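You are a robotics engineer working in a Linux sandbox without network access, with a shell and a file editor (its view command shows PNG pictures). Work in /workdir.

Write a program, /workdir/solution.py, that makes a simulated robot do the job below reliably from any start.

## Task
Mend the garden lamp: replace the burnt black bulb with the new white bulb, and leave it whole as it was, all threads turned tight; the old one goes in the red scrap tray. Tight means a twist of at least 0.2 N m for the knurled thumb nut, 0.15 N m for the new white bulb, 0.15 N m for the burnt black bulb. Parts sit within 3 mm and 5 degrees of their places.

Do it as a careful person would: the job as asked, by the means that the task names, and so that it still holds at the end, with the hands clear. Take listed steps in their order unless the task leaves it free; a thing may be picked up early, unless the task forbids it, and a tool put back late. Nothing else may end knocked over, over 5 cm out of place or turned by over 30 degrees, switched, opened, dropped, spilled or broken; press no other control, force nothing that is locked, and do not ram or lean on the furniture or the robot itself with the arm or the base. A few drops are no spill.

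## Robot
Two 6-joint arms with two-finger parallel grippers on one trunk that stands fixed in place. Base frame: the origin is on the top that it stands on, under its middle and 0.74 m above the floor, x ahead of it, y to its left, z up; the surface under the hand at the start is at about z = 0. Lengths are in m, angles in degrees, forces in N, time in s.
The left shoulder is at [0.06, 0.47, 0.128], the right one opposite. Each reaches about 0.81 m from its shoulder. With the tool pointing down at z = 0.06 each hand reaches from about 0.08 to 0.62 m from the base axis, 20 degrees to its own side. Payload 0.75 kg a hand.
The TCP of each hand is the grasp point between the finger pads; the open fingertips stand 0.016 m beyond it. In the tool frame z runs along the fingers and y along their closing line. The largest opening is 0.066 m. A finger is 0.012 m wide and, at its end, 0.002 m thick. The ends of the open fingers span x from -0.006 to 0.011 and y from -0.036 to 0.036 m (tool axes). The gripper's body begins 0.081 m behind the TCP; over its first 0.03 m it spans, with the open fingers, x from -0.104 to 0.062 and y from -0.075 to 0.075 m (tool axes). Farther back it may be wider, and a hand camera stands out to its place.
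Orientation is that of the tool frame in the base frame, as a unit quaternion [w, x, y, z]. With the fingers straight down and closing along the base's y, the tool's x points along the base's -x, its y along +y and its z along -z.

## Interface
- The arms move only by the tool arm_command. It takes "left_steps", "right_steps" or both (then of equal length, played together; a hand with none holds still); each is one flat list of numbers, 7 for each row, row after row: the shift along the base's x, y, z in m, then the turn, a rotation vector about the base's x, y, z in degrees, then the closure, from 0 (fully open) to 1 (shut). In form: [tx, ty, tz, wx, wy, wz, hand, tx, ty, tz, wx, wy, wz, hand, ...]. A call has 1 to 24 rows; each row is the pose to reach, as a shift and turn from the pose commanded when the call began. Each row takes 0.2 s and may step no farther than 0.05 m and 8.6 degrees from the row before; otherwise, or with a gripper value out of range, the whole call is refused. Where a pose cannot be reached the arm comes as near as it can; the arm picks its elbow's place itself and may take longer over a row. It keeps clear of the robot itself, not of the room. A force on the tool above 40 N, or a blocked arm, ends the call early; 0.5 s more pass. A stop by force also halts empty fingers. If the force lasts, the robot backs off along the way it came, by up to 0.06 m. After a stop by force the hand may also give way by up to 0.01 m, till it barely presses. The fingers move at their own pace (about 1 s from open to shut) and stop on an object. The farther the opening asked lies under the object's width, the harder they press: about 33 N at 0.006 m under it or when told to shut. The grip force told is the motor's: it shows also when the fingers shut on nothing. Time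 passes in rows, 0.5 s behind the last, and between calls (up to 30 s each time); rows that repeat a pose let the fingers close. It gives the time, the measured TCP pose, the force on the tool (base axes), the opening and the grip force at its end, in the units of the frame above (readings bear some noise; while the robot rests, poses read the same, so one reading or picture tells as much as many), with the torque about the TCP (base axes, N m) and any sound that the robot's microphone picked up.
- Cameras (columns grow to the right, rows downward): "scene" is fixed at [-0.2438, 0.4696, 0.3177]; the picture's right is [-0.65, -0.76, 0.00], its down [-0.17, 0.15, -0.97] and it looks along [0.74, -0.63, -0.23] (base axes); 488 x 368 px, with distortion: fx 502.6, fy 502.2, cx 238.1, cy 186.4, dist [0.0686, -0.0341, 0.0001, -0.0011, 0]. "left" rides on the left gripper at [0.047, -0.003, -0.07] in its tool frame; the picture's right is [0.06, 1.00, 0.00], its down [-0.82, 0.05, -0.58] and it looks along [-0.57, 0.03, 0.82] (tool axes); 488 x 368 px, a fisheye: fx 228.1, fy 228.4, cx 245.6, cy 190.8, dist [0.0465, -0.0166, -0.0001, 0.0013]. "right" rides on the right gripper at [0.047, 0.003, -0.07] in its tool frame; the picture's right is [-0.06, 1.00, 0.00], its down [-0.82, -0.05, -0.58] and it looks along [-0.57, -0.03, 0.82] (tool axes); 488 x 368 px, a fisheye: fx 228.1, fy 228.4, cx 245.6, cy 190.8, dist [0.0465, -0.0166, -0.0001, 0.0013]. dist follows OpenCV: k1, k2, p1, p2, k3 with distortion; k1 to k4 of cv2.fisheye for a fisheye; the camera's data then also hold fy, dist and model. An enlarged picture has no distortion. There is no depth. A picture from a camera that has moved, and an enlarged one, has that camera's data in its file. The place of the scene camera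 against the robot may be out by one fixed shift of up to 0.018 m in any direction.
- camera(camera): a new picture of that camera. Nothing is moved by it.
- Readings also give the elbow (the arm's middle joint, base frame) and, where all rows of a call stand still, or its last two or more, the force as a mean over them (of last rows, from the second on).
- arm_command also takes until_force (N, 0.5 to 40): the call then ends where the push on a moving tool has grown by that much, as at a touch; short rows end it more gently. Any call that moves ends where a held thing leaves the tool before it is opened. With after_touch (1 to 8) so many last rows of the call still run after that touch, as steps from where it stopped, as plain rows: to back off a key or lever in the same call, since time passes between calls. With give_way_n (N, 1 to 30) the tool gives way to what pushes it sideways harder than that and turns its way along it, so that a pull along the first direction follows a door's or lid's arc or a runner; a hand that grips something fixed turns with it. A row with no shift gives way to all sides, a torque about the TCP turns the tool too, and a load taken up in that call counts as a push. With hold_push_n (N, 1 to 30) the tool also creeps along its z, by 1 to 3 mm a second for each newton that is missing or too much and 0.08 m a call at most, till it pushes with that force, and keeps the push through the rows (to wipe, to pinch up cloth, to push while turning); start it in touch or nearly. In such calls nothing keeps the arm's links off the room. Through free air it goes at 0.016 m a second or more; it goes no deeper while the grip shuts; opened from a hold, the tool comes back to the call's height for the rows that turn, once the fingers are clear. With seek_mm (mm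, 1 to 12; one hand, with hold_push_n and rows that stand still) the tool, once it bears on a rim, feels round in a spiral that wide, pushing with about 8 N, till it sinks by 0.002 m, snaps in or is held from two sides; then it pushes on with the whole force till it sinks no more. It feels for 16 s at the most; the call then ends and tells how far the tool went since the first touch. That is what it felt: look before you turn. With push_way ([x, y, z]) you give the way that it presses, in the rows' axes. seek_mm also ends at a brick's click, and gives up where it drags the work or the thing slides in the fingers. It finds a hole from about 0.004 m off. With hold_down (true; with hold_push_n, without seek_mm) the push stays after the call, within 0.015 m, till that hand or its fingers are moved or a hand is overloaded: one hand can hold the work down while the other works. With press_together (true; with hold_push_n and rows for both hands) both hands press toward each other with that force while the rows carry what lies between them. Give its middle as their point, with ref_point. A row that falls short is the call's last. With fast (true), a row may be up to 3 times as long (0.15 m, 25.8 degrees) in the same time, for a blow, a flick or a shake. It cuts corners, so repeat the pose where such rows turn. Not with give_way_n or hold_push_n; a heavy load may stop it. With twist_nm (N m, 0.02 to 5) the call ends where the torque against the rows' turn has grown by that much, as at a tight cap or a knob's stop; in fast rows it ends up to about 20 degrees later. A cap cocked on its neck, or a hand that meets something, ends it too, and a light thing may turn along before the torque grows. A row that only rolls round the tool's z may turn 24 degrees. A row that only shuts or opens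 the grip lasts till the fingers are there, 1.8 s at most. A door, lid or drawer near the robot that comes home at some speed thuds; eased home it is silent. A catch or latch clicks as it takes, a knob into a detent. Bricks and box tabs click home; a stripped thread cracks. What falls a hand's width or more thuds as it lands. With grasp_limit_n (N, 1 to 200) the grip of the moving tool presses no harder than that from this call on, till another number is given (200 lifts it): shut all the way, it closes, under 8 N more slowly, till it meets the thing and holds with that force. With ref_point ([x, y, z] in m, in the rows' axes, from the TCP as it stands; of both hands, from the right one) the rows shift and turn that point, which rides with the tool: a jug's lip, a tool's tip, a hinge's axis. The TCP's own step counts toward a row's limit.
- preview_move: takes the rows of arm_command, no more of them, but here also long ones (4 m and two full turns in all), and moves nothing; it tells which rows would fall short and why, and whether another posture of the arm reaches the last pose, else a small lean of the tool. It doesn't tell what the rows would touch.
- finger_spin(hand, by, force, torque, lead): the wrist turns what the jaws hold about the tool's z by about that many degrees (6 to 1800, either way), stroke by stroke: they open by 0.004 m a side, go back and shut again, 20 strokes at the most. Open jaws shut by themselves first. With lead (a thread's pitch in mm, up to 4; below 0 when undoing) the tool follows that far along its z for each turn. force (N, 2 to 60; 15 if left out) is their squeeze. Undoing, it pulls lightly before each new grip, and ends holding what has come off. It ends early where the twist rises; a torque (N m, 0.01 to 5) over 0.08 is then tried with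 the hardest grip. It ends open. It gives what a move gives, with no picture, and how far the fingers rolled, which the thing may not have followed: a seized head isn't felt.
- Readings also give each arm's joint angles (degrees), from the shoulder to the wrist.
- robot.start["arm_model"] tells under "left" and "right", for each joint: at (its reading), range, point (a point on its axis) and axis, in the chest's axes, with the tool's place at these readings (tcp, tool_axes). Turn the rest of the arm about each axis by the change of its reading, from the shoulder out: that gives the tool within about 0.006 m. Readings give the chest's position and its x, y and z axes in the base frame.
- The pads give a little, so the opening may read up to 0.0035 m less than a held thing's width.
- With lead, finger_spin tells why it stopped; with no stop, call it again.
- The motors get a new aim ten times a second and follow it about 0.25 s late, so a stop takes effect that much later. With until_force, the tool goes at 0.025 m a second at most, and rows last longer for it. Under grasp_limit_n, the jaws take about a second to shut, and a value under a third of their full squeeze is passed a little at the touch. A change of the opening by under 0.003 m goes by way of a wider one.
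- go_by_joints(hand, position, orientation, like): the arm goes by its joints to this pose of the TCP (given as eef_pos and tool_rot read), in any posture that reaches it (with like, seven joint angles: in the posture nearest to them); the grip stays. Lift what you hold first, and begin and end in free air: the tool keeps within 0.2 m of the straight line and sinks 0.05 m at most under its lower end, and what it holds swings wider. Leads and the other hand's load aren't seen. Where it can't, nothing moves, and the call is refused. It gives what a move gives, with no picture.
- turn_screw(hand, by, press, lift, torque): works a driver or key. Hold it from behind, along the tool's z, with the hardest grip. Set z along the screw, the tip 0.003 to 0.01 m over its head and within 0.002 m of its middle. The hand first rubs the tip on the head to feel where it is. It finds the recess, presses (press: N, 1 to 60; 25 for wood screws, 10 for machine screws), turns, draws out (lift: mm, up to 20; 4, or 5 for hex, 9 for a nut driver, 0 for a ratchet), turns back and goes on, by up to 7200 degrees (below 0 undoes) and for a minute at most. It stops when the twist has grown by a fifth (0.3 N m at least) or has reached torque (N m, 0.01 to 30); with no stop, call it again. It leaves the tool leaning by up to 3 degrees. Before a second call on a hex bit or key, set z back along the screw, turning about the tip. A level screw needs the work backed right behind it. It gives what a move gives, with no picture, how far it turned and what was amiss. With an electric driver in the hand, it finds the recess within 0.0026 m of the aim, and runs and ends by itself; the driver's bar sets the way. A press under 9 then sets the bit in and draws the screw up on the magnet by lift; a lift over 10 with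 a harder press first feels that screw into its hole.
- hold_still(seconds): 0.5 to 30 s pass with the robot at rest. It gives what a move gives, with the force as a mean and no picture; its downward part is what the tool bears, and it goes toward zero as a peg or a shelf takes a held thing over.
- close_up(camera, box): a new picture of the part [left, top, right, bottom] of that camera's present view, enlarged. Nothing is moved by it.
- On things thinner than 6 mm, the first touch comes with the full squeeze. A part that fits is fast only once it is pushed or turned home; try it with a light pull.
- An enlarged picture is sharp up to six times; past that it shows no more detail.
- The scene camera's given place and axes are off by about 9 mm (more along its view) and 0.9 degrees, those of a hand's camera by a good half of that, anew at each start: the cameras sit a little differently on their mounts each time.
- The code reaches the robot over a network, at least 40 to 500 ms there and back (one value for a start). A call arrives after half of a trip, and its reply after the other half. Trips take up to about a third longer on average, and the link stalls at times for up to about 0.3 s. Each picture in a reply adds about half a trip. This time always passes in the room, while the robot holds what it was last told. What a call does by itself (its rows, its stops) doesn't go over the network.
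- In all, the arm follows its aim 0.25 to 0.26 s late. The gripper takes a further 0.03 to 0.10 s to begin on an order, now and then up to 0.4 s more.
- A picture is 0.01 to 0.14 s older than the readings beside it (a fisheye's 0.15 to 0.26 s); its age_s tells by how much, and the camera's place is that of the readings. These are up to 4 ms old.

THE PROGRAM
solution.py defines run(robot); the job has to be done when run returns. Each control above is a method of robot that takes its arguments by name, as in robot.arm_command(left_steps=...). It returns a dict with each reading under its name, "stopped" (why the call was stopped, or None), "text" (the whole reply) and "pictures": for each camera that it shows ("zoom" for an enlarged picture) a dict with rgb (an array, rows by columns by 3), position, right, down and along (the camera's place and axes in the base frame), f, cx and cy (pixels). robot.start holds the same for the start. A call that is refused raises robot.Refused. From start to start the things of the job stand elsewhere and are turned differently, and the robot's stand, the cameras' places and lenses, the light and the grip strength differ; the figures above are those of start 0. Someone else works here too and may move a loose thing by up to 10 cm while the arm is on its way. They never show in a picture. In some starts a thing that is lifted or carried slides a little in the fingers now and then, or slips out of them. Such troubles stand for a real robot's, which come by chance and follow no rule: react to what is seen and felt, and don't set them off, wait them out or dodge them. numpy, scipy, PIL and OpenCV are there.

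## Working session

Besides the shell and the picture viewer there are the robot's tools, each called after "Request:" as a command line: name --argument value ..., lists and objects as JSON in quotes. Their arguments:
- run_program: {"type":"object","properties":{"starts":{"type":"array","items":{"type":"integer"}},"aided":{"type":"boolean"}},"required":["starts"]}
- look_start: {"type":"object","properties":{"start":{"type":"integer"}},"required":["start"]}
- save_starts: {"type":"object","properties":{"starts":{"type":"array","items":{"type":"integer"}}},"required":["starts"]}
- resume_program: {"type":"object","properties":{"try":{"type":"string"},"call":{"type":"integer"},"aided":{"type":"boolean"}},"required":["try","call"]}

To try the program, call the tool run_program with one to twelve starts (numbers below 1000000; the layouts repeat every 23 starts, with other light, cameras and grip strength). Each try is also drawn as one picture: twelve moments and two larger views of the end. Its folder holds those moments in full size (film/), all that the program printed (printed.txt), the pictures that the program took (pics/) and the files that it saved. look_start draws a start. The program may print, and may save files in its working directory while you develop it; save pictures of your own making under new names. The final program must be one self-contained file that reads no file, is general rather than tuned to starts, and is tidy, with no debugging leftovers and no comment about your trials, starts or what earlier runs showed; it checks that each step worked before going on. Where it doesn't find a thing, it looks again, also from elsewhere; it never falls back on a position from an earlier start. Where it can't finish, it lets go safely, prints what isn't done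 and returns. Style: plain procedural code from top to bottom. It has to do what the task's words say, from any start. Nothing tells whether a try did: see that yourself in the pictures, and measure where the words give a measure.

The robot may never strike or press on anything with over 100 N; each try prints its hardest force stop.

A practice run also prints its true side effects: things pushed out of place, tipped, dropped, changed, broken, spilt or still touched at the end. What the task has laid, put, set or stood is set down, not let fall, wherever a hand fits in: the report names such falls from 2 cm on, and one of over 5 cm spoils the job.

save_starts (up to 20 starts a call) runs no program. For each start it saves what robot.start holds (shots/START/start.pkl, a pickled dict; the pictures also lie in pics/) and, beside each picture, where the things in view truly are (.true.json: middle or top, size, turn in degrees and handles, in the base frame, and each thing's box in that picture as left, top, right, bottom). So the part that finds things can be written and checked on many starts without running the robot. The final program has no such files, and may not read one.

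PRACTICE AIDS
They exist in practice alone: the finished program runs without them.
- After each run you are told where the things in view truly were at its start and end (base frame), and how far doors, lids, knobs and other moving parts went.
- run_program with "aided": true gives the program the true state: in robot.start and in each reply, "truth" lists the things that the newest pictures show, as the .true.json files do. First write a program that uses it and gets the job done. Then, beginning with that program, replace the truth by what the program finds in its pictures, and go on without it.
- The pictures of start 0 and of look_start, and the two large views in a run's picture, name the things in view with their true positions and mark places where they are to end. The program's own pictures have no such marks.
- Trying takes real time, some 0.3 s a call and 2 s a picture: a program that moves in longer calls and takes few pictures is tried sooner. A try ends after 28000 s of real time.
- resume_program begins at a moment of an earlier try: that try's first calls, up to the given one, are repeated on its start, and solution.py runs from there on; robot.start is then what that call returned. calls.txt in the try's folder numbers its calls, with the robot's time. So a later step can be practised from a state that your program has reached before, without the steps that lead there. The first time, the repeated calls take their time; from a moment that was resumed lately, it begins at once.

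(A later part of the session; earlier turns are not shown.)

View /tmp/m301.png

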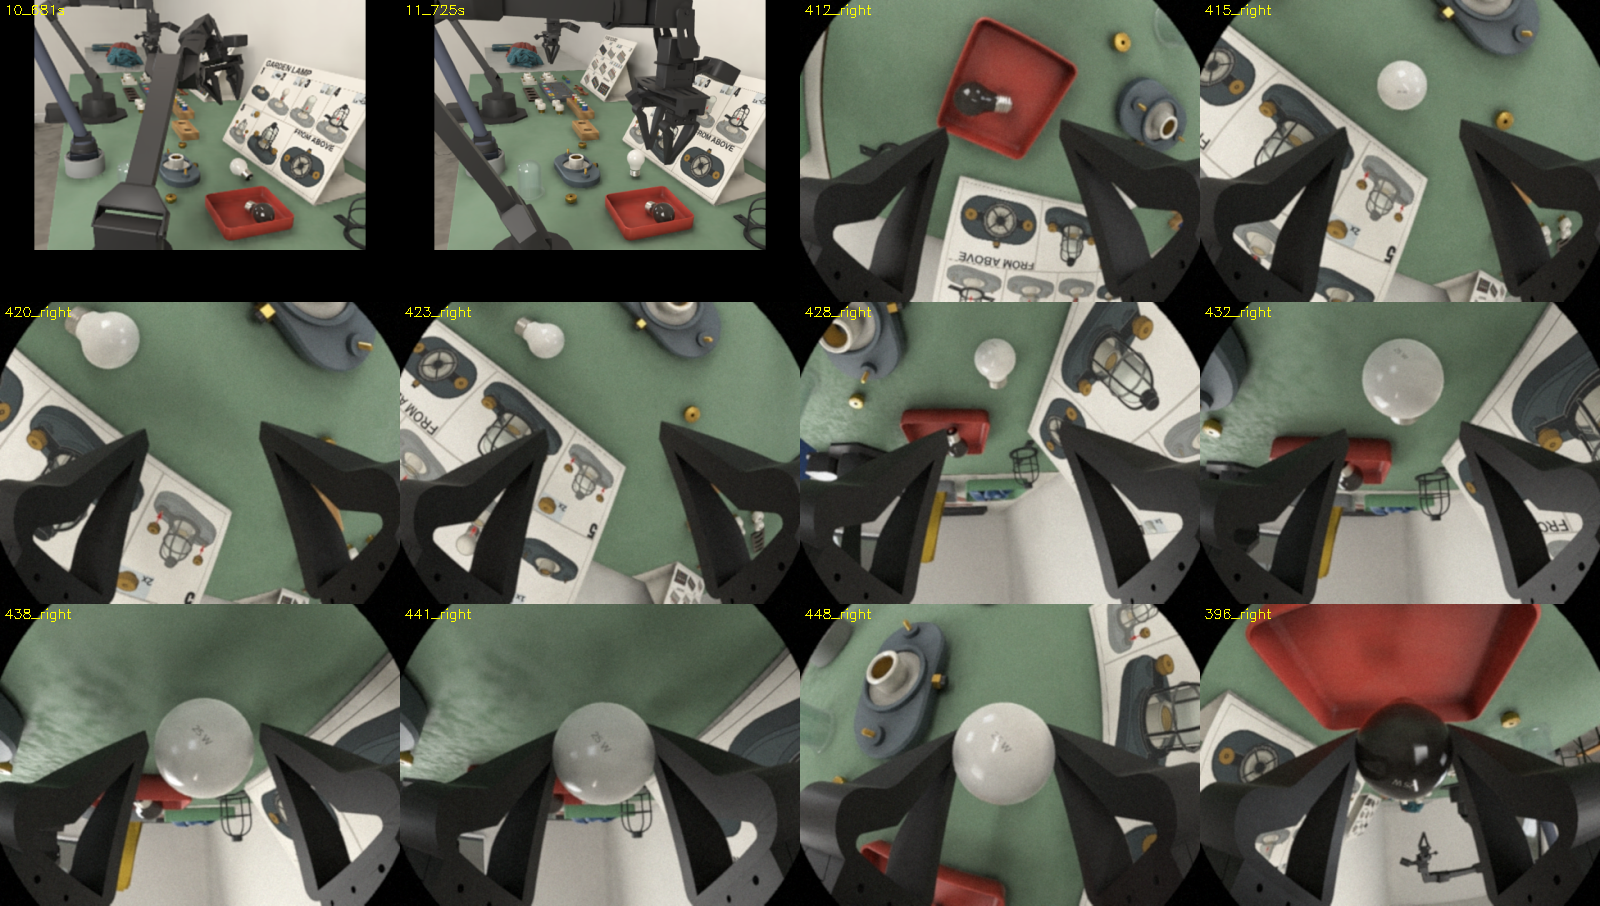

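```bash
cd /workdir && cat full.py && cat build.sh && ./build.sh full.py
```

```text
import sys, traceback, builtins
LOG=open('log.txt','w',buffering=1); _print=builtins.print
def print(*a,**k):
    _print(*a,file=LOG)
    if a and str(a[0]).startswith(('Trouble','Not done','The lamp','CRASH')): _print(*a,'#%d'%JOB[0]['robot'].n)
_run,_new,JOB=run,new_job,[]
def new_job(robot):
    global STEPS
    if BLOB:
        job=restore(robot.r,BLOB); take_readings(job,robot.start); STEPS=STEPS[job.get('ndone',0):]
    else: job=_new(robot); dev_hooks(job)
    job['verbose']=1; JOB.append(job)
    def done(what):
        job['ndone']=job.get('ndone',0)+1
        print('DONE',what,belief(job),'|',tr(job,*NAMES)); save(job,'s%02d'%job['ndone'])
    job['done']=done
    return job
_back=back_off
def back_off(job):
    save(job,'t%d'%job['robot'].n); print('BACK',belief(job),'|',tr(job,*NAMES)); _back(job)
def run(robot):
    t0=time.time()
    try: _run(Spy(robot))
    except Exception: print('CRASH',traceback.format_exc()[-700:]); save(JOB[0],'crash')
    _print('steps',JOB[0].get('ndone'),'calls',JOB[0]['robot'].n,'sim',JOB[0]['robot'].time,'real',round(time.time()-t0))
#!/bin/bash
# build.sh exp.py [state.pkl]
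cd /workdir; cat src/[a-y]_*.py devrun.py > solution.py
if [ -n "$2" ]; then echo "BLOB='$(base64 -w0 $2)'" >> solution.py; else echo "BLOB=None" >> solution.py; fi
cat $1 >> solution.py; python3 -m py_compile solution.py
```

```bash
cd /workdir && cat src/f_move.py src/e_kin.py
```

```text
# ---------------------------------------------------------------- moving

PLAY = np.array([0.1, 0.75, 0.33, 0.15, 0.22, 0.17])     # degrees that each joint lags behind its command
UNLOADED = np.array([True, False, False, True, False, True])     # joints that bear next to no weight
FULL_GAP = 0.066


class Trouble(Exception):
    """A step that could not be done."""


def leaned(arm, T):
    """The pose T, leaned into the arm's reach if need be."""
    T = T if stretch(arm, T) > 0.003 else reachable(arm, T)
    if T is None:
        raise Trouble('a pose is out of the reach of the %s arm' % arm['hand'])
    return T


def tool(arm):
    return chain(arm, arm['q'] + arm['offset'])[0]


def set_reading(arm, T):
    q = solve(arm, T, arm['q'])
    if q is not None:
        arm['q'] = q


def set_aim(arm, T):
    """Notes the pose that the arm is commanded to, and the joint angles for it."""
    q = solve(arm, T, arm['q'])
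    arm['aim'], arm['command'] = T, arm['q'].copy() if q is None else q


def take_readings(job, reply):
    for hand, arm in job['arms'].items():
        if hand + '_eef_pos' in reply:
            arm['q'] = np.array(reply[hand + '_joint angles'])[arm['joints']] * arm['sign']
            set_reading(arm, read_pose(reply, hand))
            arm.update(gap=reply[hand + '_finger_gap'], squeeze=reply[hand + '_grasp_force'])


def call(job, name, **arguments):
    """Runs one control of the robot and takes in its readings."""
    reply = getattr(job['robot'], name)(**arguments)
    take_readings(job, reply)
    return reply


def command_joints(job, arm, q):
    """Sends the arm to these joint angles; after that the commanded pose is known exactly."""
    T, like = chain(arm, q)[0], np.zeros(7)
    like[arm['joints']] = q * arm['sign']
    x, y, z, w = Rotation.from_matrix(T[:3, :3]).as_quat()
    call(job, 'go_by_joints', hand=arm['hand'], position=T[:3, 3].tolist(), orientation=[w, x, y, z], like=like.tolist())
    set_aim(arm, T)


def play_rows(job, arm, rows, **options):
    """Plays rows and keeps track of the commanded pose. Tells whether all of them ran."""
    reply = call(job, 'arm_command', **{arm['hand'] + '_steps': [float(v) for row in rows for v in row]}, **options)
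    last, read = np.array(rows[-1], float), chain(arm, arm['q'])[0]
    aim = pose(arm['aim'][:3, 3] + last[:3], rot(np.radians(last[3:6])) @ arm['aim'][:3, :3])
    short = twist(read, aim)
    arm['stop'] = reply['stopped'] or ('fell short' if norm(short[:3]) > 0.04 or norm(short[3:]) > 0.15 else '')
    if arm['stop'] or 'out of reach' in reply['text']:
        set_aim(arm, read)
        arm['sag'] = np.clip(arm['sag'], -2 * PLAY, 2 * PLAY)
        with suppress(job['robot'].Refused):
            command_joints(job, arm, arm['q'] + arm['sag'])
    else:
        set_aim(arm, aim)
    return not arm['stop']


def jump(job, arm, q):
    """Goes through free air by the joints, and notes how far they sag."""
    before = arm['q'].copy()
    command_joints(job, arm, q)
    arm['sag'] = np.where(UNLOADED, 0, arm['command'] - arm['q'] - np.sign(arm['q'] - before) * PLAY)


def lead_of(arm):
    """How far each joint's command lies beyond the one that would just bear the arm where it is."""
    return np.clip(arm['command'] - arm['q'] - arm['sag'], -2.5 * PLAY, 2.5 * PLAY)


def follow(job, arm, path, **options):
    """Plays a path of joint angles, leading each joint by its play. Tells whether it ran to the end."""
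    for first in range(0, len(path), 21):
        before = anchor = arm['q'].copy()
        lead = lead_of(arm)
        sag, last, rows = arm['command'] - before - lead, arm['aim'], []
        for q in path[first:first + 21]:
            way, moving = np.sign(q - anchor), np.abs(q - anchor) > 0.03
            lead, anchor = np.where(moving, way * np.maximum(PLAY, way * lead), lead), np.where(moving, q, anchor)
            aim = chain(arm, q + lead + sag)[0]
            step = twist(last, aim)
            parts = int(max(norm(step[:3]) / 0.049, norm(step[3:]) / np.radians(8.5))) + 1
            for k in range(1, parts + 1):
                row = twist(arm['aim'], pose(last[:3, 3] + step[:3] * k / parts, rot(step[3:] * k / parts) @ last[:3, :3]))
                rows.append([*row[:3], *np.degrees(row[3:]), arm['closure']])
            last = aim
        if not play_rows(job, arm, rows[:24], **options):
            return False
        job['log'](arm, before, q)
        went = ((arm['q'] - before) * np.sign(lead) > 0.08) & ~UNLOADED
        arm['sag'] = np.where(went, arm['command'] - arm['q'] - np.sign(lead) * PLAY, arm['sag'])
    return True


def straight_way(arm, A, B, pace):
    """Tool poses, one a row, on the straight line from A to B, each with joint angles near those for it."""
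    start, goal = (arm['q'] if A is None else joints_for(arm, A)), joints_for(arm, B)
    if start is None or goal is None:
        raise Trouble('a pose is out of the reach of the %s arm' % arm['hand'])
    A = tool(arm) if A is None else A
    turn = max(abs(goal[5] - start[5]), np.degrees(norm(twist(A, B)[3:])))
    count = int(1.25 * max(norm(B[:3, 3] - A[:3, 3]) / pace, turn / 7.5)) + 1
    for s in np.arange(1, count + 1) / count:
        s -= 0.25 * np.sin(2 * np.pi * s) / (2 * np.pi)
        q = start + s * (goal - start) + arm['offset']
        yield pose(A[:3, 3] + s * (B[:3, 3] - A[:3, 3]), chain(arm, q)[0][:3, :3]), q


def move(job, arm, T, pace=0.03):
    """Takes the tool along a straight line to the true pose T."""
    path = []
    for between, near in straight_way(arm, None, T, pace):
        q = solve(arm, between, near) if stretch(arm, between) > 0.002 else None
        path.append((near if q is None else q) - arm['offset'])
    if not follow(job, arm, path):
        raise Trouble('the %s arm was stopped on its way' % arm['hand'])


def lower(job, arm, T, point, stride=0.003, across=None, steer=True):
    """Sinks step by step until a point that rides with the tool is as low as the pose T would put it.

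    The joints that carry the arm never turn back on the way, which keeps them from sticking and jumping.
    With across, it goes on trimming until the point is that near its place. False if the way is blocked."""
    behind, trims, point = 0.0, 0, np.array(point, float)
    weight = 1 / np.array([0.0003, 0.0003, 0.0006, np.radians(1.2), np.radians(1.2), np.radians(0.4)])
    for _ in range(40):
        here, J = chain(arm, arm['q'] + arm['offset'])
        J[:3] += np.cross(J[3:].T, here[:3, :3] @ point).T
        error = np.r_[apply(T, point) - apply(here, point), twist(here, T)[3:]]
        job['trace'](arm, error)
        if norm(error[:2]) > 0.03 or norm(error[3:]) > 0.5:
            raise Trouble('the %s hand is not over its goal' % arm['hand'])
        if error[2] > -0.0007:
            trims += 1
            if across is None or norm(error[:2]) < across or trims > 5 or error[2] > 0.0015:
                return True
        patience = 0.007 if steer or error[2] < -0.01 else 0.003
        error[2] = -np.clip(-error[2], 0, max(stride, -0.4 * error[2] if steer else 0))
        if not steer:
            error[[0, 1, 3, 4, 5]] = 0
        down = np.linalg.lstsq(J, [0, 0, -0.001, 0, 0, 0], rcond=None)[0]
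        way = np.where(UNLOADED, 0, np.sign(np.where(np.abs(down) > 0.02, down, lead_of(arm))))
        A = np.vstack([J * weight[:, None], np.diag([1, 0.3, 0.3, 1, 0.3, 0.3])])
        step = lsq_linear(A, np.r_[error * weight, np.zeros(6)], (np.where(way > 0, 0, -9.0), np.where(way < 0, 0, 9.0))).x
        step[UNLOADED & (np.abs(step) < [0.035, 0, 0, 0.3, 0, 0.3])] = 0
        count = 2 + int(-error[2] / 0.004)
        if not follow(job, arm, [arm['q'] + step * k / count for k in range(1, count + 1)]):
            return False
        sunk = apply(here, point)[2] - apply(tool(arm), point)[2]
        behind = max(0.0, 0.8 * behind - (J @ step)[2] - sunk)
        if behind > patience:
            break
    return False


def steady(job, arm, T):
    """Puts the command in the middle of the joints' play, drawn toward T, so that the hand does not creep off as it works."""
    here, J = chain(arm, arm['q'] + arm['offset'])
    pull = twist(here, T) * (1, 1, 1, 1, 1, 0)
    pull[2] += np.sign(pull[2]) * np.clip(2 * (abs(pull[2]) - 0.0015), 0, 0.004)
    row = twist(arm['aim'], chain(arm, arm['q'] + arm['sag'] + np.linalg.solve(J, pull))[0])
    if 0.0012 < norm(row[:3]) < 0.045 and norm(row[3:]) < 0.14:
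        play_rows(job, arm, [[*row[:3], *np.degrees(row[3:]), arm['closure']]])


def closure_for(gap):
    return float(np.clip(1 - gap / FULL_GAP, 0, 1))


def roll_rows(arm, plan):
    """Rows that only roll the wrist and work the grip, from pairs of the last joint's angle and a closure."""
    rows, now = [], arm['command'][5]
    for angle, closure in plan:
        parts = int(abs(angle - now) / 23.8) + 1
        for k in range(1, parts + 1):
            rows.append([0, 0, 0, *(arm['aim'][:3, 2] * (now + (angle - now) * k / parts - arm['command'][5])), closure])
        now, arm['closure'] = angle, closure
    return rows


def set_gap(job, arm, gap):
    """Asks the fingers for this opening; on a wider thing they press the harder the narrower it is."""
    if abs(closure_for(gap) - arm['closure']) > 0.001:
        play_rows(job, arm, roll_rows(arm, [(arm['command'][5], closure_for(gap))]))


# ---------------------------------------------------------------- the arm's kinematics

def spin(axis, degrees):
    x, y, z = axis
    K = np.array([[0, -z, y], [z, 0, -x], [-y, x, 0]])
    return np.eye(3) + np.sin(np.radians(degrees)) * K + (1 - np.cos(np.radians(degrees))) * K @ K


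def chain(arm, q):
    """Tool pose at these joint angles, and its twist (shift, turn) for one degree of each joint."""
    T, points, axes = pose(arm['chest']), [], []
    for point, axis, angle in zip(arm['point'], arm['axis'], q - arm['at']):
        points.append(apply(T, point))
        axes.append(T[:3, :3] @ axis)
        R = spin(axis, angle)
        T = T @ pose(point - R @ point, R)
    T = T @ arm['tool']
    return T, np.radians(np.vstack([np.cross(axes, T[:3, 3] - points).T, np.transpose(axes)]))


def twist(A, B):
    """Shift and turn, in the base's axes, that lead from pose A to pose B."""
    return np.r_[B[:3, 3] - A[:3, 3], rotvec(B[:3, :3] @ A[:3, :3].T)]


def solve(arm, T, q):
    """Joint angles near q that put the tool at T, or None."""
    q = np.array(q, float)
    for _ in range(30):
        now, J = chain(arm, q)
        error = twist(now, T)
        if norm(error) < 2e-5:
            return q
        step = np.linalg.solve(J.T @ J + 1e-8 * np.eye(len(q)), J.T @ error)
        q += step * min(1, 25 / np.abs(step).max())
    return None


def make_arm(start, hand):
    """The arm's model, with its last joint counted clockwise about the tool's z."""
    model = start['arm_model'][hand]
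    joints = [i for i, axis in enumerate(model['axis']) if any(axis)]
    axes = Rotation.from_matrix(np.transpose(model['tool_axes'])).as_matrix()
    sign = np.r_[np.ones(5), np.sign(axes[:, 2] @ model['axis'][joints[5]])]
    return {'hand': hand, 'joints': joints, 'sign': sign, 'chest': np.array(start['chest position']),
            'point': np.array(model['point'])[joints], 'axis': unit(model['axis'])[joints] * sign[:, None],
            'at': np.array(model['at'])[joints] * sign, 'range': np.sort(np.array(model['range'])[joints] * sign[:, None]),
            'tool': pose(model['tcp'], axes)}


def read_pose(reply, hand):
    w, x, y, z = reply[hand + '_tool_rot']
    return pose(reply[hand + '_eef_pos'], Rotation.from_quat([x, y, z, w]).as_matrix())


def upright(yaw, lean=0.0):
    """Tool axes: fingers down, the tool's -x at this heading, the fingertips leaning out that way by lean."""
    return rot_z(yaw) @ spin((0, 1, 0), -lean) @ np.diag([-1.0, 1, -1])


def stretch(arm, T):
    """How much farther the wrist could get from the shoulder than it is with the tool at T."""
    shoulder, elbow, wrist = arm['point'][[1, 2, 4]]
    centre = apply(T, apply(inv(arm['tool']), wrist))
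    return norm(elbow - shoulder) + norm(wrist - elbow) - norm(centre - shoulder - arm['chest'])


def bearing(arm, p):
    return heading(np.asarray(p) - arm['point'][1])


def joints_for(arm, T):
    """Joint readings, elbow up, at which the tool truly lies at T; None if it is out of reach."""
    if stretch(arm, T) < 0.002:
        return None
    azimuth = bearing(arm, T[:3, 3] - 0.2 * T[:3, 2])
    roll = wrap(heading(T[:3, 1]) - 90 - azimuth)
    q = solve(arm, T, [azimuth * arm['axis'][0, 2], 15, 80, 0, 80, -roll])
    if q is None:
        return None
    q = wrap(q - arm['offset'])
    inside = (q > arm['range'][:, 0] + 2).all() and (q < arm['range'][:, 1] - 2).all()
    return q if inside and q[4] > 15 else None


def raised(T, height):
    return pose((0, 0, height)) @ T


def reachable(arm, T, most=35):
    """The pose T, leaned outward about the TCP as far as it takes to be within reach; None if that is too far."""
    axis = rot_z(bearing(arm, T[:3, 3]))[:, 1]
    for lean in np.arange(0, most + 1, 1.0):
        L = pose(T[:3, 3], spin(axis, -lean) @ T[:3, :3])
        if stretch(arm, L) > 0.006:
            return L if joints_for(arm, L) is not None else None
    return None
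```

Request:
run_program --starts '[301,308,400,401,402,403,404,405,406,407,408,409]' --aided true

```text
start 301: the program ran to its end; ended at 1294 s after 755 calls; force stops 0; side effects: none; picture: runs/041_start301/film.png
truly, at the start (base frame, m): cast lamp body middle [0.234, -0.081, 0.024], turned -84.0 degrees; lamp glass middle [0.228, -0.082, 0.064], turned -84.0 degrees; wire lamp guard middle [0.228, -0.082, 0.078], turned -84.0 degrees; new white bulb middle [0.362, -0.05, 0.038], turned -39.0 degrees; knurled thumb nut middle [0.221, -0.017, 0.04], turned -84.0 degrees; knurled thumb nut middle [0.234, -0.148, 0.04], turned -84.0 degrees; burnt black bulb middle [0.228, -0.082, 0.059], turned -84.0 degrees; red scrap tray top [0.32, -0.32, 0.004], turned -90.0 degrees; bulb block middle [0.33, 0.195, 0.014], turned -90.0 degrees; red scrap tray middle [0.32, -0.32, 0.015], turned -90.0 degrees; leaflet middle [0.552, -0.102, 0.133], turned -83.0 degrees; blue cartridge fuse middle [0.38, 0.372, 0.03], turned -90.0 degrees
truly, at the end (base frame, m): cast lamp body middle [0.231, -0.082, 0.024], turned -86.0 degrees; lamp glass middle [0.224, -0.084, 0.064], turned -88.0 degrees; wire lamp guard middle [0.223, -0.082, 0.078], turned -86.0 degrees; new white bulb middle [0.224, -0.083, 0.059], turned 75.0 degrees; knurled thumb nut middle [0.22, -0.017, 0.04], turned 135.0 degrees; knurled thumb nut middle [0.228, -0.149, 0.041], turned 63.0 degrees; burnt black bulb middle [0.315, -0.335, 0.023], turned -6.0 degrees; red scrap tray top [0.32, -0.32, 0.004], turned -90.0 degrees; porcelain screw cap middle [0.293, 0.443, 0.019], turned -90.0 degrees; porcelain screw cap middle [0.225, 0.477, 0.019], turned -90.0 degrees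; porcelain screw cap middle [0.293, 0.511, 0.019], turned -90.0 degrees; porcelain screw cap middle [0.225, 0.545, 0.019], turned -90.0 degrees; grey cartridge fuse middle [0.38, 0.454, 0.03], turned -90.0 degrees; green cartridge fuse middle [0.38, 0.413, 0.03], turned -90.0 degrees; yellow cartridge fuse middle [0.38, 0.495, 0.03], turned -90.0 degrees; blue cartridge fuse middle [0.38, 0.372, 0.03], turned -90.0 degrees
The lamp is mended. #755
steps 15 calls 755 sim 1293.5 real 2380

start 308: the program ran to its end; ended at 739 s after 399 calls; force stops 0; side effects: none; picture: runs/041_start308/film.png
truly, at the start (base frame, m): cast lamp body middle [0.307, -0.108, 0.024], turned -113.0 degrees; lamp glass middle [0.3, -0.106, 0.064], turned -113.0 degrees; wire lamp guard middle [0.3, -0.106, 0.078], turned -113.0 degrees; new white bulb middle [0.162, -0.005, 0.038], turned -98.0 degrees; knurled thumb nut middle [0.326, -0.045, 0.04], turned -113.0 degrees; knurled thumb nut middle [0.274, -0.167, 0.04], turned -113.0 degrees; burnt black bulb middle [0.3, -0.106, 0.059], turned -113.0 degrees; red scrap tray top [0.32, -0.37, 0.004], turned -90.0 degrees; bulb block middle [0.33, 0.145, 0.014], turned -90.0 degrees; leaflet middle [0.513, -0.106, 0.133], turned -89.0 degrees; red scrap tray middle [0.32, -0.37, 0.015], turned -90.0 degrees; blue cartridge fuse middle [0.38, 0.322, 0.03], turned -90.0 degrees; green cartridge fuse middle [0.38, 0.363, 0.03], turned -90.0 degrees; porcelain screw cap middle [0.293, 0.393, 0.019], turned -90.0 degrees; grey cartridge fuse middle [0.38, 0.404, 0.03], turned -90.0 degrees
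truly, at the end (base frame, m): cast lamp body middle [0.306, -0.107, 0.024], turned -113.0 degrees; lamp glass middle [0.099, -0.193, 0.043], turned -118.0 degrees; wire lamp guard middle [0.518, -0.45, 0.049], turned -117.0 degrees; new white bulb middle [0.229, -0.059, 0.024], turned -125.0 degrees; knurled thumb nut middle [0.168, -0.133, 0.008], turned 145.0 degrees; knurled thumb nut middle [0.19, -0.203, 0.008], turned -139.0 degrees; burnt black bulb middle [0.319, -0.368, 0.023], turned -130.0 degrees; red scrap tray top [0.32, -0.37, 0.004], turned -90.0 degrees; porcelain screw cap middle [0.293, 0.461, 0.019], turned -90.0 degrees; porcelain screw cap middle [0.225, 0.427, 0.019], turned -90.0 degrees; porcelain screw cap middle [0.293, 0.393, 0.019], turned -90.0 degrees; porcelain screw cap middle [0.225, 0.495, 0.019], turned -90.0 degrees; yellow cartridge fuse middle [0.38, 0.445, 0.03], turned -90.0 degrees; grey cartridge fuse middle [0.38, 0.404, 0.03], turned -90.0 degrees; red cartridge fuse middle [0.38, 0.486, 0.03], turned -90.0 degrees; green cartridge fuse middle [0.38, 0.363, 0.03], turned -90.0 degrees
Trouble while trying to put the new bulb in: the new bulb has fallen #397
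Trouble while trying to put the new bulb in: the right arm finds no clear way #397
Trouble while trying to put the new bulb in: the right arm finds no clear way #397
Trouble while trying to put the new bulb in: the right arm finds no clear way #397
Trouble while trying to put the new bulb in: the right arm finds no clear way #397
Trouble while trying to put the new bulb in: the right arm finds no clear way #397
Not done: put the new bulb in; tighten the new bulb; put the glass on; put the guard on; put the nut a on; put the nut b on; tighten the nut b; tighten the nut a; take the hands away #399
steps 7 calls 399 sim 738.7 real 1309

start 400: the program ran to its end; ended at 4454 s after 1992 calls; force stops 2, the hardest at 45 N; side effects: none; picture: runs/041_start400/film.png
truly, at the start (base frame, m): cast lamp body middle [0.307, -0.108, 0.024], turned -113.0 degrees; lamp glass middle [0.3, -0.106, 0.064], turned -113.0 degrees; wire lamp guard middle [0.3, -0.106, 0.078], turned -113.0 degrees; new white bulb middle [0.162, -0.005, 0.038], turned -98.0 degrees; knurled thumb nut middle [0.326, -0.045, 0.04], turned -113.0 degrees; knurled thumb nut middle [0.274, -0.167, 0.04], turned -113.0 degrees; burnt black bulb middle [0.3, -0.106, 0.059], turned -113.0 degrees; red scrap tray top [0.32, -0.37, 0.004], turned -90.0 degrees; bulb block middle [0.33, 0.145, 0.014], turned -90.0 degrees; leaflet middle [0.513, -0.106, 0.133], turned -89.0 degrees; red scrap tray middle [0.32, -0.37, 0.015], turned -90.0 degrees; blue cartridge fuse middle [0.38, 0.322, 0.03], turned -90.0 degrees; green cartridge fuse middle [0.38, 0.363, 0.03], turned -90.0 degrees; porcelain screw cap middle [0.293, 0.393, 0.019], turned -90.0 degrees; grey cartridge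 fuse middle [0.38, 0.404, 0.03], turned -90.0 degrees; fuse rack middle [0.38, 0.404, 0.015], turned -90.0 degrees
truly, at the end (base frame, m): cast lamp body middle [0.3, -0.11, 0.024], turned -107.0 degrees; lamp glass middle [0.294, -0.108, 0.064], turned -108.0 degrees; wire lamp guard middle [0.293, -0.11, 0.079], turned -107.0 degrees; new white bulb middle [0.294, -0.109, 0.059], turned 71.0 degrees; knurled thumb nut middle [0.314, -0.046, 0.043], turned -136.0 degrees; knurled thumb nut middle [0.274, -0.172, 0.04], turned 162.0 degrees; burnt black bulb middle [0.317, -0.381, 0.023], turned -128.0 degrees; red scrap tray top [0.32, -0.37, 0.004], turned -90.0 degrees; porcelain screw cap middle [0.293, 0.461, 0.019], turned -90.0 degrees; porcelain screw cap middle [0.225, 0.427, 0.019], turned -90.0 degrees; porcelain screw cap middle [0.293, 0.393, 0.019], turned -90.0 degrees; porcelain screw cap middle [0.225, 0.495, 0.019], turned -90.0 degrees; yellow cartridge fuse middle [0.38, 0.445, 0.03], turned -90.0 degrees; grey cartridge fuse middle [0.38, 0.404, 0.03], turned -90.0 degrees; red cartridge fuse middle [0.38, 0.486, 0.03], turned -90.0 degrees; green cartridge fuse middle [0.38, 0.363, 0.03], turned -90.0 degrees
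Trouble while trying to put the nut a on: the right arm was stopped on its way #580
Trouble while trying to tighten the nut a: the nut a does not get tight #946
Trouble while trying to tighten the nut a: the nut a does not get tight #1161
Trouble while trying to tighten the nut a: the nut a does not get tight #1320
Trouble while trying to tighten the nut a: the nut a does not get tight #1545
Trouble while trying to tighten the nut a: the nut a does not get tight #1762
Trouble while trying to tighten the nut a: the nut a does not get tight #1989
Not done: tighten the nut a; take the hands away #1992
steps 14 calls 1992 sim 4454.3 real 7565

start 401: the program ran to its end; ended at 1266 s after 801 calls; force stops 0; side effects: none; picture: runs/041_start401/film.png
truly, at the start (base frame, m): cast lamp body middle [0.327, -0.083, 0.024], turned -93.0 degrees; lamp glass middle [0.321, -0.083, 0.064], turned -93.0 degrees; wire lamp guard middle [0.321, -0.083, 0.078], turned -93.0 degrees; new white bulb middle [0.256, 0.126, 0.038], turned 98.0 degrees; knurled thumb nut middle [0.325, -0.017, 0.04], turned -93.0 degrees; knurled thumb nut middle [0.317, -0.149, 0.04], turned -93.0 degrees; burnt black bulb middle [0.321, -0.083, 0.059], turned -93.0 degrees; red scrap tray top [0.32, -0.27, 0.004], turned -90.0 degrees; red scrap tray middle [0.32, -0.27, 0.015], turned -90.0 degrees; bulb block middle [0.33, 0.245, 0.014], turned -90.0 degrees; leaflet middle [0.613, 0.101, 0.133], turned -91.0 degrees
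truly, at the end (base frame, m): cast lamp body middle [0.32, -0.088, 0.024], turned -93.0 degrees; lamp glass middle [0.313, -0.09, 0.064], turned -98.0 degrees; wire lamp guard middle [0.313, -0.088, 0.078], turned -94.0 degrees; new white bulb middle [0.314, -0.089, 0.059], turned -87.0 degrees; knurled thumb nut middle [0.317, -0.023, 0.04], turned -168.0 degrees; knurled thumb nut middle [0.31, -0.155, 0.041], turned -110.0 degrees; burnt black bulb middle [0.309, -0.28, 0.023], turned 12.0 degrees; red scrap tray top [0.32, -0.27, 0.004], turned -90.0 degrees; porcelain screw cap middle [0.293, 0.493, 0.019], turned -90.0 degrees; blue cartridge fuse middle [0.38, 0.422, 0.03], turned -90.0 degrees; green cartridge fuse middle [0.38, 0.463, 0.03], turned -90.0 degrees; grey cartridge fuse middle [0.38, 0.504, 0.03], turned -90.0 degrees; yellow cartridge fuse middle [0.38, 0.545, 0.03], turned -90.0 degrees; fuse rack middle [0.38, 0.504, 0.015], turned -90.0 degrees; red cartridge fuse middle [0.38, 0.586, 0.03], turned -90.0 degrees; red scrap tray middle [0.32, -0.27, 0.015], turned -90.0 degrees
The lamp is mended. #801
steps 15 calls 801 sim 1265.3 real 2529

start 402: the program ran to its end; ended at 1328 s after 771 calls; force stops 0; side effects: none; picture: runs/041_start402/film.png
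truly, at the start (base frame, m): cast lamp body middle [0.351, -0.029, 0.024], turned -56.0 degrees; lamp glass middle [0.346, -0.034, 0.064], turned -56.0 degrees; wire lamp guard middle [0.346, -0.034, 0.078], turned -56.0 degrees; new white bulb middle [0.248, 0.129, 0.038], turned -29.0 degrees; knurled thumb nut middle [0.309, 0.021, 0.04], turned -56.0 degrees; knurled thumb nut middle [0.383, -0.088, 0.04], turned -56.0 degrees; burnt black bulb middle [0.346, -0.034, 0.059], turned -56.0 degrees; red scrap tray top [0.32, -0.32, 0.004], turned -90.0 degrees; red scrap tray middle [0.32, -0.32, 0.015], turned -90.0 degrees; bulb block middle [0.33, 0.195, 0.014], turned -90.0 degrees; leaflet middle [0.597, 0.013, 0.133], turned -90.0 degrees; blue cartridge fuse middle [0.38, 0.372, 0.03], turned -90.0 degrees; green cartridge fuse middle [0.38, 0.413, 0.03], turned -90.0 degrees; porcelain screw cap middle [0.293, 0.443, 0.019], turned -90.0 degrees
truly, at the end (base frame, m): cast lamp body middle [0.345, -0.037, 0.024], turned -62.0 degrees; lamp glass middle [0.34, -0.041, 0.064], turned -63.0 degrees; wire lamp guard middle [0.338, -0.04, 0.078], turned -62.0 degrees; new white bulb middle [0.339, -0.04, 0.059], turned 129.0 degrees; knurled thumb nut middle [0.308, 0.018, 0.04], turned 83.0 degrees; knurled thumb nut middle [0.371, -0.099, 0.041], turned 153.0 degrees; burnt black bulb middle [0.324, -0.336, 0.023], turned 23.0 degrees; red scrap tray top [0.32, -0.32, 0.004], turned -90.0 degrees; green cartridge fuse middle [0.38, 0.413, 0.03], turned -90.0 degrees; blue cartridge fuse middle [0.38, 0.372, 0.03], turned -90.0 degrees; fuse rack middle [0.38, 0.454, 0.015], turned -90.0 degrees; red scrap tray middle [0.32, -0.32, 0.015], turned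 -90.0 degrees; bulb block middle [0.33, 0.195, 0.014], turned -90.0 degrees; grey wash tub middle [0.195, -0.805, 0.023], turned -90.0 degrees
The lamp is mended. #771
steps 15 calls 771 sim 1328.2 real 2414

start 403: the program ran to its end; ended at 1447 s after 812 calls; force stops 0; side effects: none; picture: runs/041_start403/film.png
truly, at the start (base frame, m): cast lamp body middle [0.32, -0.082, 0.024], turned -136.0 degrees; lamp glass middle [0.315, -0.078, 0.064], turned -136.0 degrees; wire lamp guard middle [0.315, -0.078, 0.078], turned -136.0 degrees; new white bulb middle [0.408, 0.09, 0.038], turned -37.0 degrees; knurled thumb nut middle [0.362, -0.033, 0.04], turned -136.0 degrees; knurled thumb nut middle [0.267, -0.124, 0.04], turned -136.0 degrees; burnt black bulb middle [0.315, -0.078, 0.059], turned -136.0 degrees; red scrap tray top [0.32, -0.32, 0.004], turned -90.0 degrees; bulb block middle [0.33, 0.195, 0.014], turned -90.0 degrees; leaflet middle [0.627, 0.02, 0.133], turned -91.0 degrees; red scrap tray middle [0.32, -0.32, 0.015], turned -90.0 degrees; blue cartridge fuse middle [0.38, 0.372, 0.03], turned -90.0 degrees; green cartridge fuse middle [0.38, 0.413, 0.03], turned -90.0 degrees; porcelain screw cap middle [0.293, 0.443, 0.019], turned -90.0 degrees
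truly, at the end (base frame, m): cast lamp body middle [0.316, -0.105, 0.024], turned -158.0 degrees; lamp glass middle [0.313, -0.1, 0.064], turned -157.0 degrees; wire lamp guard middle [0.313, -0.1, 0.078], turned -158.0 degrees; new white bulb middle [0.313, -0.1, 0.059], turned 108.0 degrees; knurled thumb nut middle [0.374, -0.075, 0.041], turned -107.0 degrees; knurled thumb nut middle [0.252, -0.125, 0.04], turned 85.0 degrees; burnt black bulb middle [0.317, -0.339, 0.023], turned 1.0 degrees; red scrap tray top [0.32, -0.32, 0.004], turned -90.0 degrees; red scrap tray middle [0.32, -0.32, 0.015], turned -90.0 degrees; bulb block middle [0.33, 0.195, 0.014], turned -90.0 degrees; grey wash tub middle [0.195, -0.805, 0.023], turned -90.0 degrees
The lamp is mended. #812
steps 15 calls 812 sim 1446.5 real 2658

start 404: the program ran to its end; ended at 1356 s after 800 calls; force stops 0; side effects: none; picture: runs/041_start404/film.png
truly, at the start (base frame, m): cast lamp body middle [0.355, -0.116, 0.024], turned -71.0 degrees; lamp glass middle [0.349, -0.119, 0.064], turned -71.0 degrees; wire lamp guard middle [0.349, -0.119, 0.078], turned -71.0 degrees; new white bulb middle [0.202, -0.046, 0.038], turned 9.0 degrees; knurled thumb nut middle [0.327, -0.057, 0.04], turned -71.0 degrees; knurled thumb nut middle [0.371, -0.182, 0.04], turned -71.0 degrees; burnt black bulb middle [0.349, -0.119, 0.059], turned -71.0 degrees; red scrap tray top [0.32, -0.32, 0.004], turned -90.0 degrees; grey cartridge fuse middle [0.38, 0.454, 0.03], turned -90.0 degrees; yellow cartridge fuse middle [0.38, 0.495, 0.03], turned -90.0 degrees; green cartridge fuse middle [0.38, 0.413, 0.03], turned -90.0 degrees; red cartridge fuse middle [0.38, 0.536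, 0.03], turned -90.0 degrees; fuse rack middle [0.38, 0.454, 0.015], turned -90.0 degrees; blue cartridge fuse middle [0.38, 0.372, 0.03], turned -90.0 degrees; porcelain screw cap middle [0.293, 0.443, 0.019], turned -90.0 degrees; porcelain screw cap middle [0.293, 0.511, 0.019], turned -90.0 degrees
truly, at the end (base frame, m): cast lamp body middle [0.351, -0.118, 0.024], turned -73.0 degrees; lamp glass middle [0.345, -0.122, 0.064], turned -73.0 degrees; wire lamp guard middle [0.344, -0.12, 0.078], turned -73.0 degrees; new white bulb middle [0.345, -0.121, 0.059], turned -91.0 degrees; knurled thumb nut middle [0.326, -0.058, 0.04], turned 173.0 degrees; knurled thumb nut middle [0.365, -0.184, 0.041], turned 23.0 degrees; burnt black bulb middle [0.305, -0.314, 0.023], turned -97.0 degrees; red scrap tray top [0.32, -0.32, 0.004], turned -90.0 degrees; blue cartridge fuse middle [0.38, 0.372, 0.03], turned -90.0 degrees; fuse rack middle [0.38, 0.454, 0.015], turned -90.0 degrees; red scrap tray middle [0.32, -0.32, 0.015], turned -90.0 degrees; bulb block middle [0.33, 0.195, 0.014], turned -90.0 degrees; grey wash tub middle [0.195, -0.805, 0.023], turned -90.0 degrees; leaflet middle [0.576, -0.182, 0.133], turned -96.0 degrees
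Trouble while trying to put the new bulb in: the new bulb has fallen #363
The lamp is mended. #800
steps 15 calls 800 sim 1356.4 real 2495

start 405: the program ran to its end; ended at 1332 s after 791 calls; force stops 0; side effects: none; picture: runs/041_start405/film.png
truly, at the start (base frame, m): cast lamp body middle [0.277, -0.077, 0.024], turned -63.0 degrees; lamp glass middle [0.271, -0.081, 0.064], turned -63.0 degrees; wire lamp guard middle [0.271, -0.081, 0.078], turned -63.0 degrees; new white bulb middle [0.41, -0.027, 0.038], turned -105.0 degrees; knurled thumb nut middle [0.241, -0.022, 0.04], turned -63.0 degrees; knurled thumb nut middle [0.302, -0.14, 0.04], turned -63.0 degrees; burnt black bulb middle [0.271, -0.081, 0.059], turned -63.0 degrees; red scrap tray top [0.32, -0.32, 0.004], turned -90.0 degrees; red scrap tray middle [0.32, -0.32, 0.015], turned -90.0 degrees; bulb block middle [0.33, 0.195, 0.014], turned -90.0 degrees; leaflet middle [0.592, 0.002, 0.133], turned -96.0 degrees; blue cartridge fuse middle [0.38, 0.372, 0.03], turned -90.0 degrees
truly, at the end (base frame, m): cast lamp body middle [0.271, -0.082, 0.024], turned -67.0 degrees; lamp glass middle [0.265, -0.086, 0.064], turned -68.0 degrees; wire lamp guard middle [0.264, -0.085, 0.078], turned -67.0 degrees; new white bulb middle [0.265, -0.086, 0.059], turned 88.0 degrees; knurled thumb nut middle [0.239, -0.025, 0.04], turned 62.0 degrees; knurled thumb nut middle [0.291, -0.146, 0.041], turned 85.0 degrees; burnt black bulb middle [0.309, -0.346, 0.023], turned 82.0 degrees; red scrap tray top [0.32, -0.32, 0.004], turned -90.0 degrees; porcelain screw cap middle [0.293, 0.443, 0.019], turned -90.0 degrees; porcelain screw cap middle [0.225, 0.477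, 0.019], turned -90.0 degrees; porcelain screw cap middle [0.293, 0.511, 0.019], turned -90.0 degrees; porcelain screw cap middle [0.225, 0.545, 0.019], turned -90.0 degrees; grey cartridge fuse middle [0.38, 0.454, 0.03], turned -90.0 degrees; green cartridge fuse middle [0.38, 0.413, 0.03], turned -90.0 degrees; yellow cartridge fuse middle [0.38, 0.495, 0.03], turned -90.0 degrees; blue cartridge fuse middle [0.38, 0.372, 0.03], turned -90.0 degrees
The lamp is mended. #791
steps 15 calls 791 sim 1331.7 real 2475

start 406: the program ran to its end; ended at 1294 s after 759 calls; force stops 0; side effects: none; picture: runs/041_start406/film.png
truly, at the start (base frame, m): cast lamp body middle [0.222, -0.085, 0.024], turned -70.0 degrees; lamp glass middle [0.216, -0.088, 0.064], turned -70.0 degrees; wire lamp guard middle [0.216, -0.088, 0.078], turned -70.0 degrees; new white bulb middle [0.344, 0.1, 0.038], turned 24.0 degrees; knurled thumb nut middle [0.193, -0.026, 0.04], turned -70.0 degrees; knurled thumb nut middle [0.238, -0.15, 0.04], turned -70.0 degrees; burnt black bulb middle [0.216, -0.088, 0.059], turned -70.0 degrees; red scrap tray top [0.32, -0.27, 0.004], turned -90.0 degrees; bulb block middle [0.33, 0.245, 0.014], turned -90.0 degrees; leaflet middle [0.583, 0.056, 0.133], turned -99.0 degrees; red scrap tray middle [0.32, -0.27, 0.015], turned -90.0 degrees
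truly, at the end (base frame, m): cast lamp body middle [0.221, -0.091, 0.024], turned -71.0 degrees; lamp glass middle [0.214, -0.094, 0.064], turned -66.0 degrees; wire lamp guard middle [0.214, -0.093, 0.078], turned -71.0 degrees; new white bulb middle [0.215, -0.094, 0.059], turned 104.0 degrees; knurled thumb nut middle [0.193, -0.031, 0.04], turned 150.0 degrees; knurled thumb nut middle [0.236, -0.156, 0.041], turned -48.0 degrees; burnt black bulb middle [0.322, -0.284, 0.023], turned 20.0 degrees; red scrap tray top [0.32, -0.27, 0.004], turned -90.0 degrees; porcelain screw cap middle [0.293, 0.493, 0.019], turned -90.0 degrees; blue cartridge fuse middle [0.38, 0.422, 0.03], turned -90.0 degrees; green cartridge fuse middle [0.38, 0.463, 0.03], turned -90.0 degrees; porcelain screw cap middle [0.225, 0.527, 0.019], turned -90.0 degrees; grey cartridge fuse middle [0.38, 0.504, 0.03], turned -90.0 degrees; porcelain screw cap middle [0.293, 0.561, 0.019], turned -90.0 degrees; yellow cartridge fuse middle [0.38, 0.545, 0.03], turned -90.0 degrees; fuse rack middle [0.38, 0.504, 0.015], turned -90.0 degrees
The lamp is mended. #759
steps 15 calls 759 sim 1294.3 real 2423

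start 407: the program ran to its end; ended at 1382 s after 802 calls; force stops 0; side effects: none; picture: runs/041_start407/film.png
truly, at the start (base frame, m): cast lamp body middle [0.363, -0.094, 0.024], turned -163.0 degrees; lamp glass middle [0.36, -0.088, 0.064], turned -163.0 degrees; wire lamp guard middle [0.36, -0.088, 0.078], turned -163.0 degrees; new white bulb middle [0.175, 0.069, 0.038], turned 19.0 degrees; knurled thumb nut middle [0.423, -0.069, 0.04], turned -163.0 degrees; knurled thumb nut middle [0.297, -0.107, 0.04], turned -163.0 degrees; burnt black bulb middle [0.36, -0.088, 0.059], turned -163.0 degrees; red scrap tray top [0.32, -0.32, 0.004], turned -90.0 degrees; bulb block middle [0.33, 0.195, 0.014], turned -90.0 degrees; leaflet middle [0.583, 0.054, 0.133], turned -88.0 degrees; red scrap tray middle [0.32, -0.32, 0.015], turned -90.0 degrees; blue cartridge fuse middle [0.38, 0.372, 0.03], turned -90.0 degrees
truly, at the end (base frame, m): cast lamp body middle [0.361, -0.109, 0.024], turned -174.0 degrees; lamp glass middle [0.359, -0.104, 0.064], turned -173.0 degrees; wire lamp guard middle [0.359, -0.104, 0.078], turned -174.0 degrees; new white bulb middle [0.359, -0.103, 0.059], turned 166.0 degrees; knurled thumb nut middle [0.425, -0.096, 0.041], turned -35.0 degrees; knurled thumb nut middle [0.294, -0.11, 0.04], turned 109.0 degrees; burnt black bulb middle [0.324, -0.335, 0.023], turned 88.0 degrees; red scrap tray top [0.32, -0.32, 0.004], turned -90.0 degrees; porcelain screw cap middle [0.293, 0.443, 0.019], turned -90.0 degrees; porcelain screw cap middle [0.225, 0.477, 0.019], turned -90.0 degrees; porcelain screw cap middle [0.293, 0.511, 0.019], turned -90.0 degrees; grey cartridge fuse middle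 [0.38, 0.454, 0.03], turned -90.0 degrees; green cartridge fuse middle [0.38, 0.413, 0.03], turned -90.0 degrees; yellow cartridge fuse middle [0.38, 0.495, 0.03], turned -90.0 degrees; blue cartridge fuse middle [0.38, 0.372, 0.03], turned -90.0 degrees; porcelain screw cap middle [0.225, 0.545, 0.019], turned -90.0 degrees
The lamp is mended. #802
steps 15 calls 802 sim 1382.3 real 2576

start 408: the program ran to its end; ended at 1359 s after 762 calls; force stops 0; side effects: none; picture: runs/041_start408/film.png
truly, at the start (base frame, m): cast lamp body middle [0.162, -0.06, 0.024], turned -86.0 degrees; lamp glass middle [0.155, -0.061, 0.064], turned -86.0 degrees; wire lamp guard middle [0.155, -0.061, 0.078], turned -86.0 degrees; new white bulb middle [0.402, 0.091, 0.038], turned 101.0 degrees; knurled thumb nut middle [0.151, 0.005, 0.04], turned -86.0 degrees; knurled thumb nut middle [0.16, -0.127, 0.04], turned -86.0 degrees; burnt black bulb middle [0.155, -0.061, 0.059], turned -86.0 degrees; red scrap tray top [0.414, -0.081, 0.004], turned 0.0 degrees; red scrap tray middle [0.414, -0.081, 0.015], turned 0.0 degrees; bulb block middle [0.33, 0.195, 0.014], turned -90.0 degrees; leaflet middle [0.606, -0.094, 0.133], turned -88.0 degrees; blue cartridge fuse middle [0.38, 0.372, 0.03], turned -90.0 degrees; green cartridge fuse middle [0.38, 0.413, 0.03], turned -90.0 degrees; porcelain screw cap middle [0.293, 0.443, 0.019], turned -90.0 degrees; grey cartridge fuse middle [0.38, 0.454, 0.03], turned -90.0 degrees
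truly, at the end (base frame, m): cast lamp body middle [0.158, -0.056, 0.024], turned -93.0 degrees; lamp glass middle [0.151, -0.057, 0.064], turned -92.0 degrees; wire lamp guard middle [0.152, -0.057, 0.078], turned -93.0 degrees; new white bulb middle [0.151, -0.057, 0.059], turned -161.0 degrees; knurled thumb nut middle [0.154, 0.009, 0.041], turned -111.0 degrees; knurled thumb nut middle [0.148, -0.123, 0.04], turned 168.0 degrees; burnt black bulb middle [0.406, -0.076, 0.023], turned -102.0 degrees; red scrap tray top [0.414, -0.081, 0.004], turned 0.0 degrees; bulb block middle [0.33, 0.195, 0.014], turned -90.0 degrees; grey wash tub middle [0.195, -0.805, 0.023], turned -90.0 degrees; red scrap tray middle [0.414, -0.081, 0.015], turned 0.0 degrees
The lamp is mended. #762
steps 15 calls 762 sim 1358.7 real 2478

start 409: the program ran to its end; ended at 1390 s after 829 calls; force stops 0; side effects: none; picture: runs/041_start409/film.png
truly, at the start (base frame, m): cast lamp body middle [0.193, 0.066, 0.024], turned -110.0 degrees; lamp glass middle [0.186, 0.067, 0.064], turned -110.0 degrees; wire lamp guard middle [0.186, 0.067, 0.078], turned -110.0 degrees; new white bulb middle [0.329, -0.082, 0.038], turned -63.0 degrees; knurled thumb nut middle [0.209, 0.129, 0.04], turned -110.0 degrees; knurled thumb nut middle [0.163, 0.005, 0.04], turned -110.0 degrees; burnt black bulb middle [0.186, 0.067, 0.059], turned -110.0 degrees; red scrap tray top [0.32, -0.32, 0.004], turned -90.0 degrees; bulb block middle [0.33, 0.195, 0.014], turned -90.0 degrees; leaflet middle [0.528, -0.033, 0.133], turned -95.0 degrees; red scrap tray middle [0.32, -0.32, 0.015], turned -90.0 degrees; blue cartridge fuse middle [0.38, 0.372, 0.03], turned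 -90.0 degrees; green cartridge fuse middle [0.38, 0.413, 0.03], turned -90.0 degrees; porcelain screw cap middle [0.293, 0.443, 0.019], turned -90.0 degrees; grey cartridge fuse middle [0.38, 0.454, 0.03], turned -90.0 degrees; fuse rack middle [0.38, 0.454, 0.015], turned -90.0 degrees
truly, at the end (base frame, m): cast lamp body middle [0.193, 0.063, 0.024], turned -113.0 degrees; lamp glass middle [0.187, 0.065, 0.064], turned -113.0 degrees; wire lamp guard middle [0.187, 0.064, 0.078], turned -113.0 degrees; new white bulb middle [0.187, 0.065, 0.059], turned -174.0 degrees; knurled thumb nut middle [0.213, 0.125, 0.041], turned -47.0 degrees; knurled thumb nut middle [0.161, 0.004, 0.04], turned 99.0 degrees; burnt black bulb middle [0.307, -0.322, 0.023], turned -128.0 degrees; red scrap tray top [0.32, -0.32, 0.004], turned -90.0 degrees; porcelain screw cap middle [0.293, 0.443, 0.019], turned -90.0 degrees; porcelain screw cap middle [0.293, 0.511, 0.019], turned -90.0 degrees; grey cartridge fuse middle [0.38, 0.454, 0.03], turned -90.0 degrees; green cartridge fuse middle [0.38, 0.413, 0.03], turned -90.0 degrees; yellow cartridge fuse middle [0.38, 0.495, 0.03], turned -90.0 degrees; blue cartridge fuse middle [0.38, 0.372, 0.03], turned -90.0 degrees; porcelain screw cap middle [0.225, 0.545, 0.019], turned -90.0 degrees; fuse rack middle [0.38, 0.454, 0.015], turned -90.0 degrees
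Trouble while trying to put the nut a on: the nut a does not go on to its seat #620
The lamp is mended. #829
steps 15 calls 829 sim 1389.8 real 2610
```

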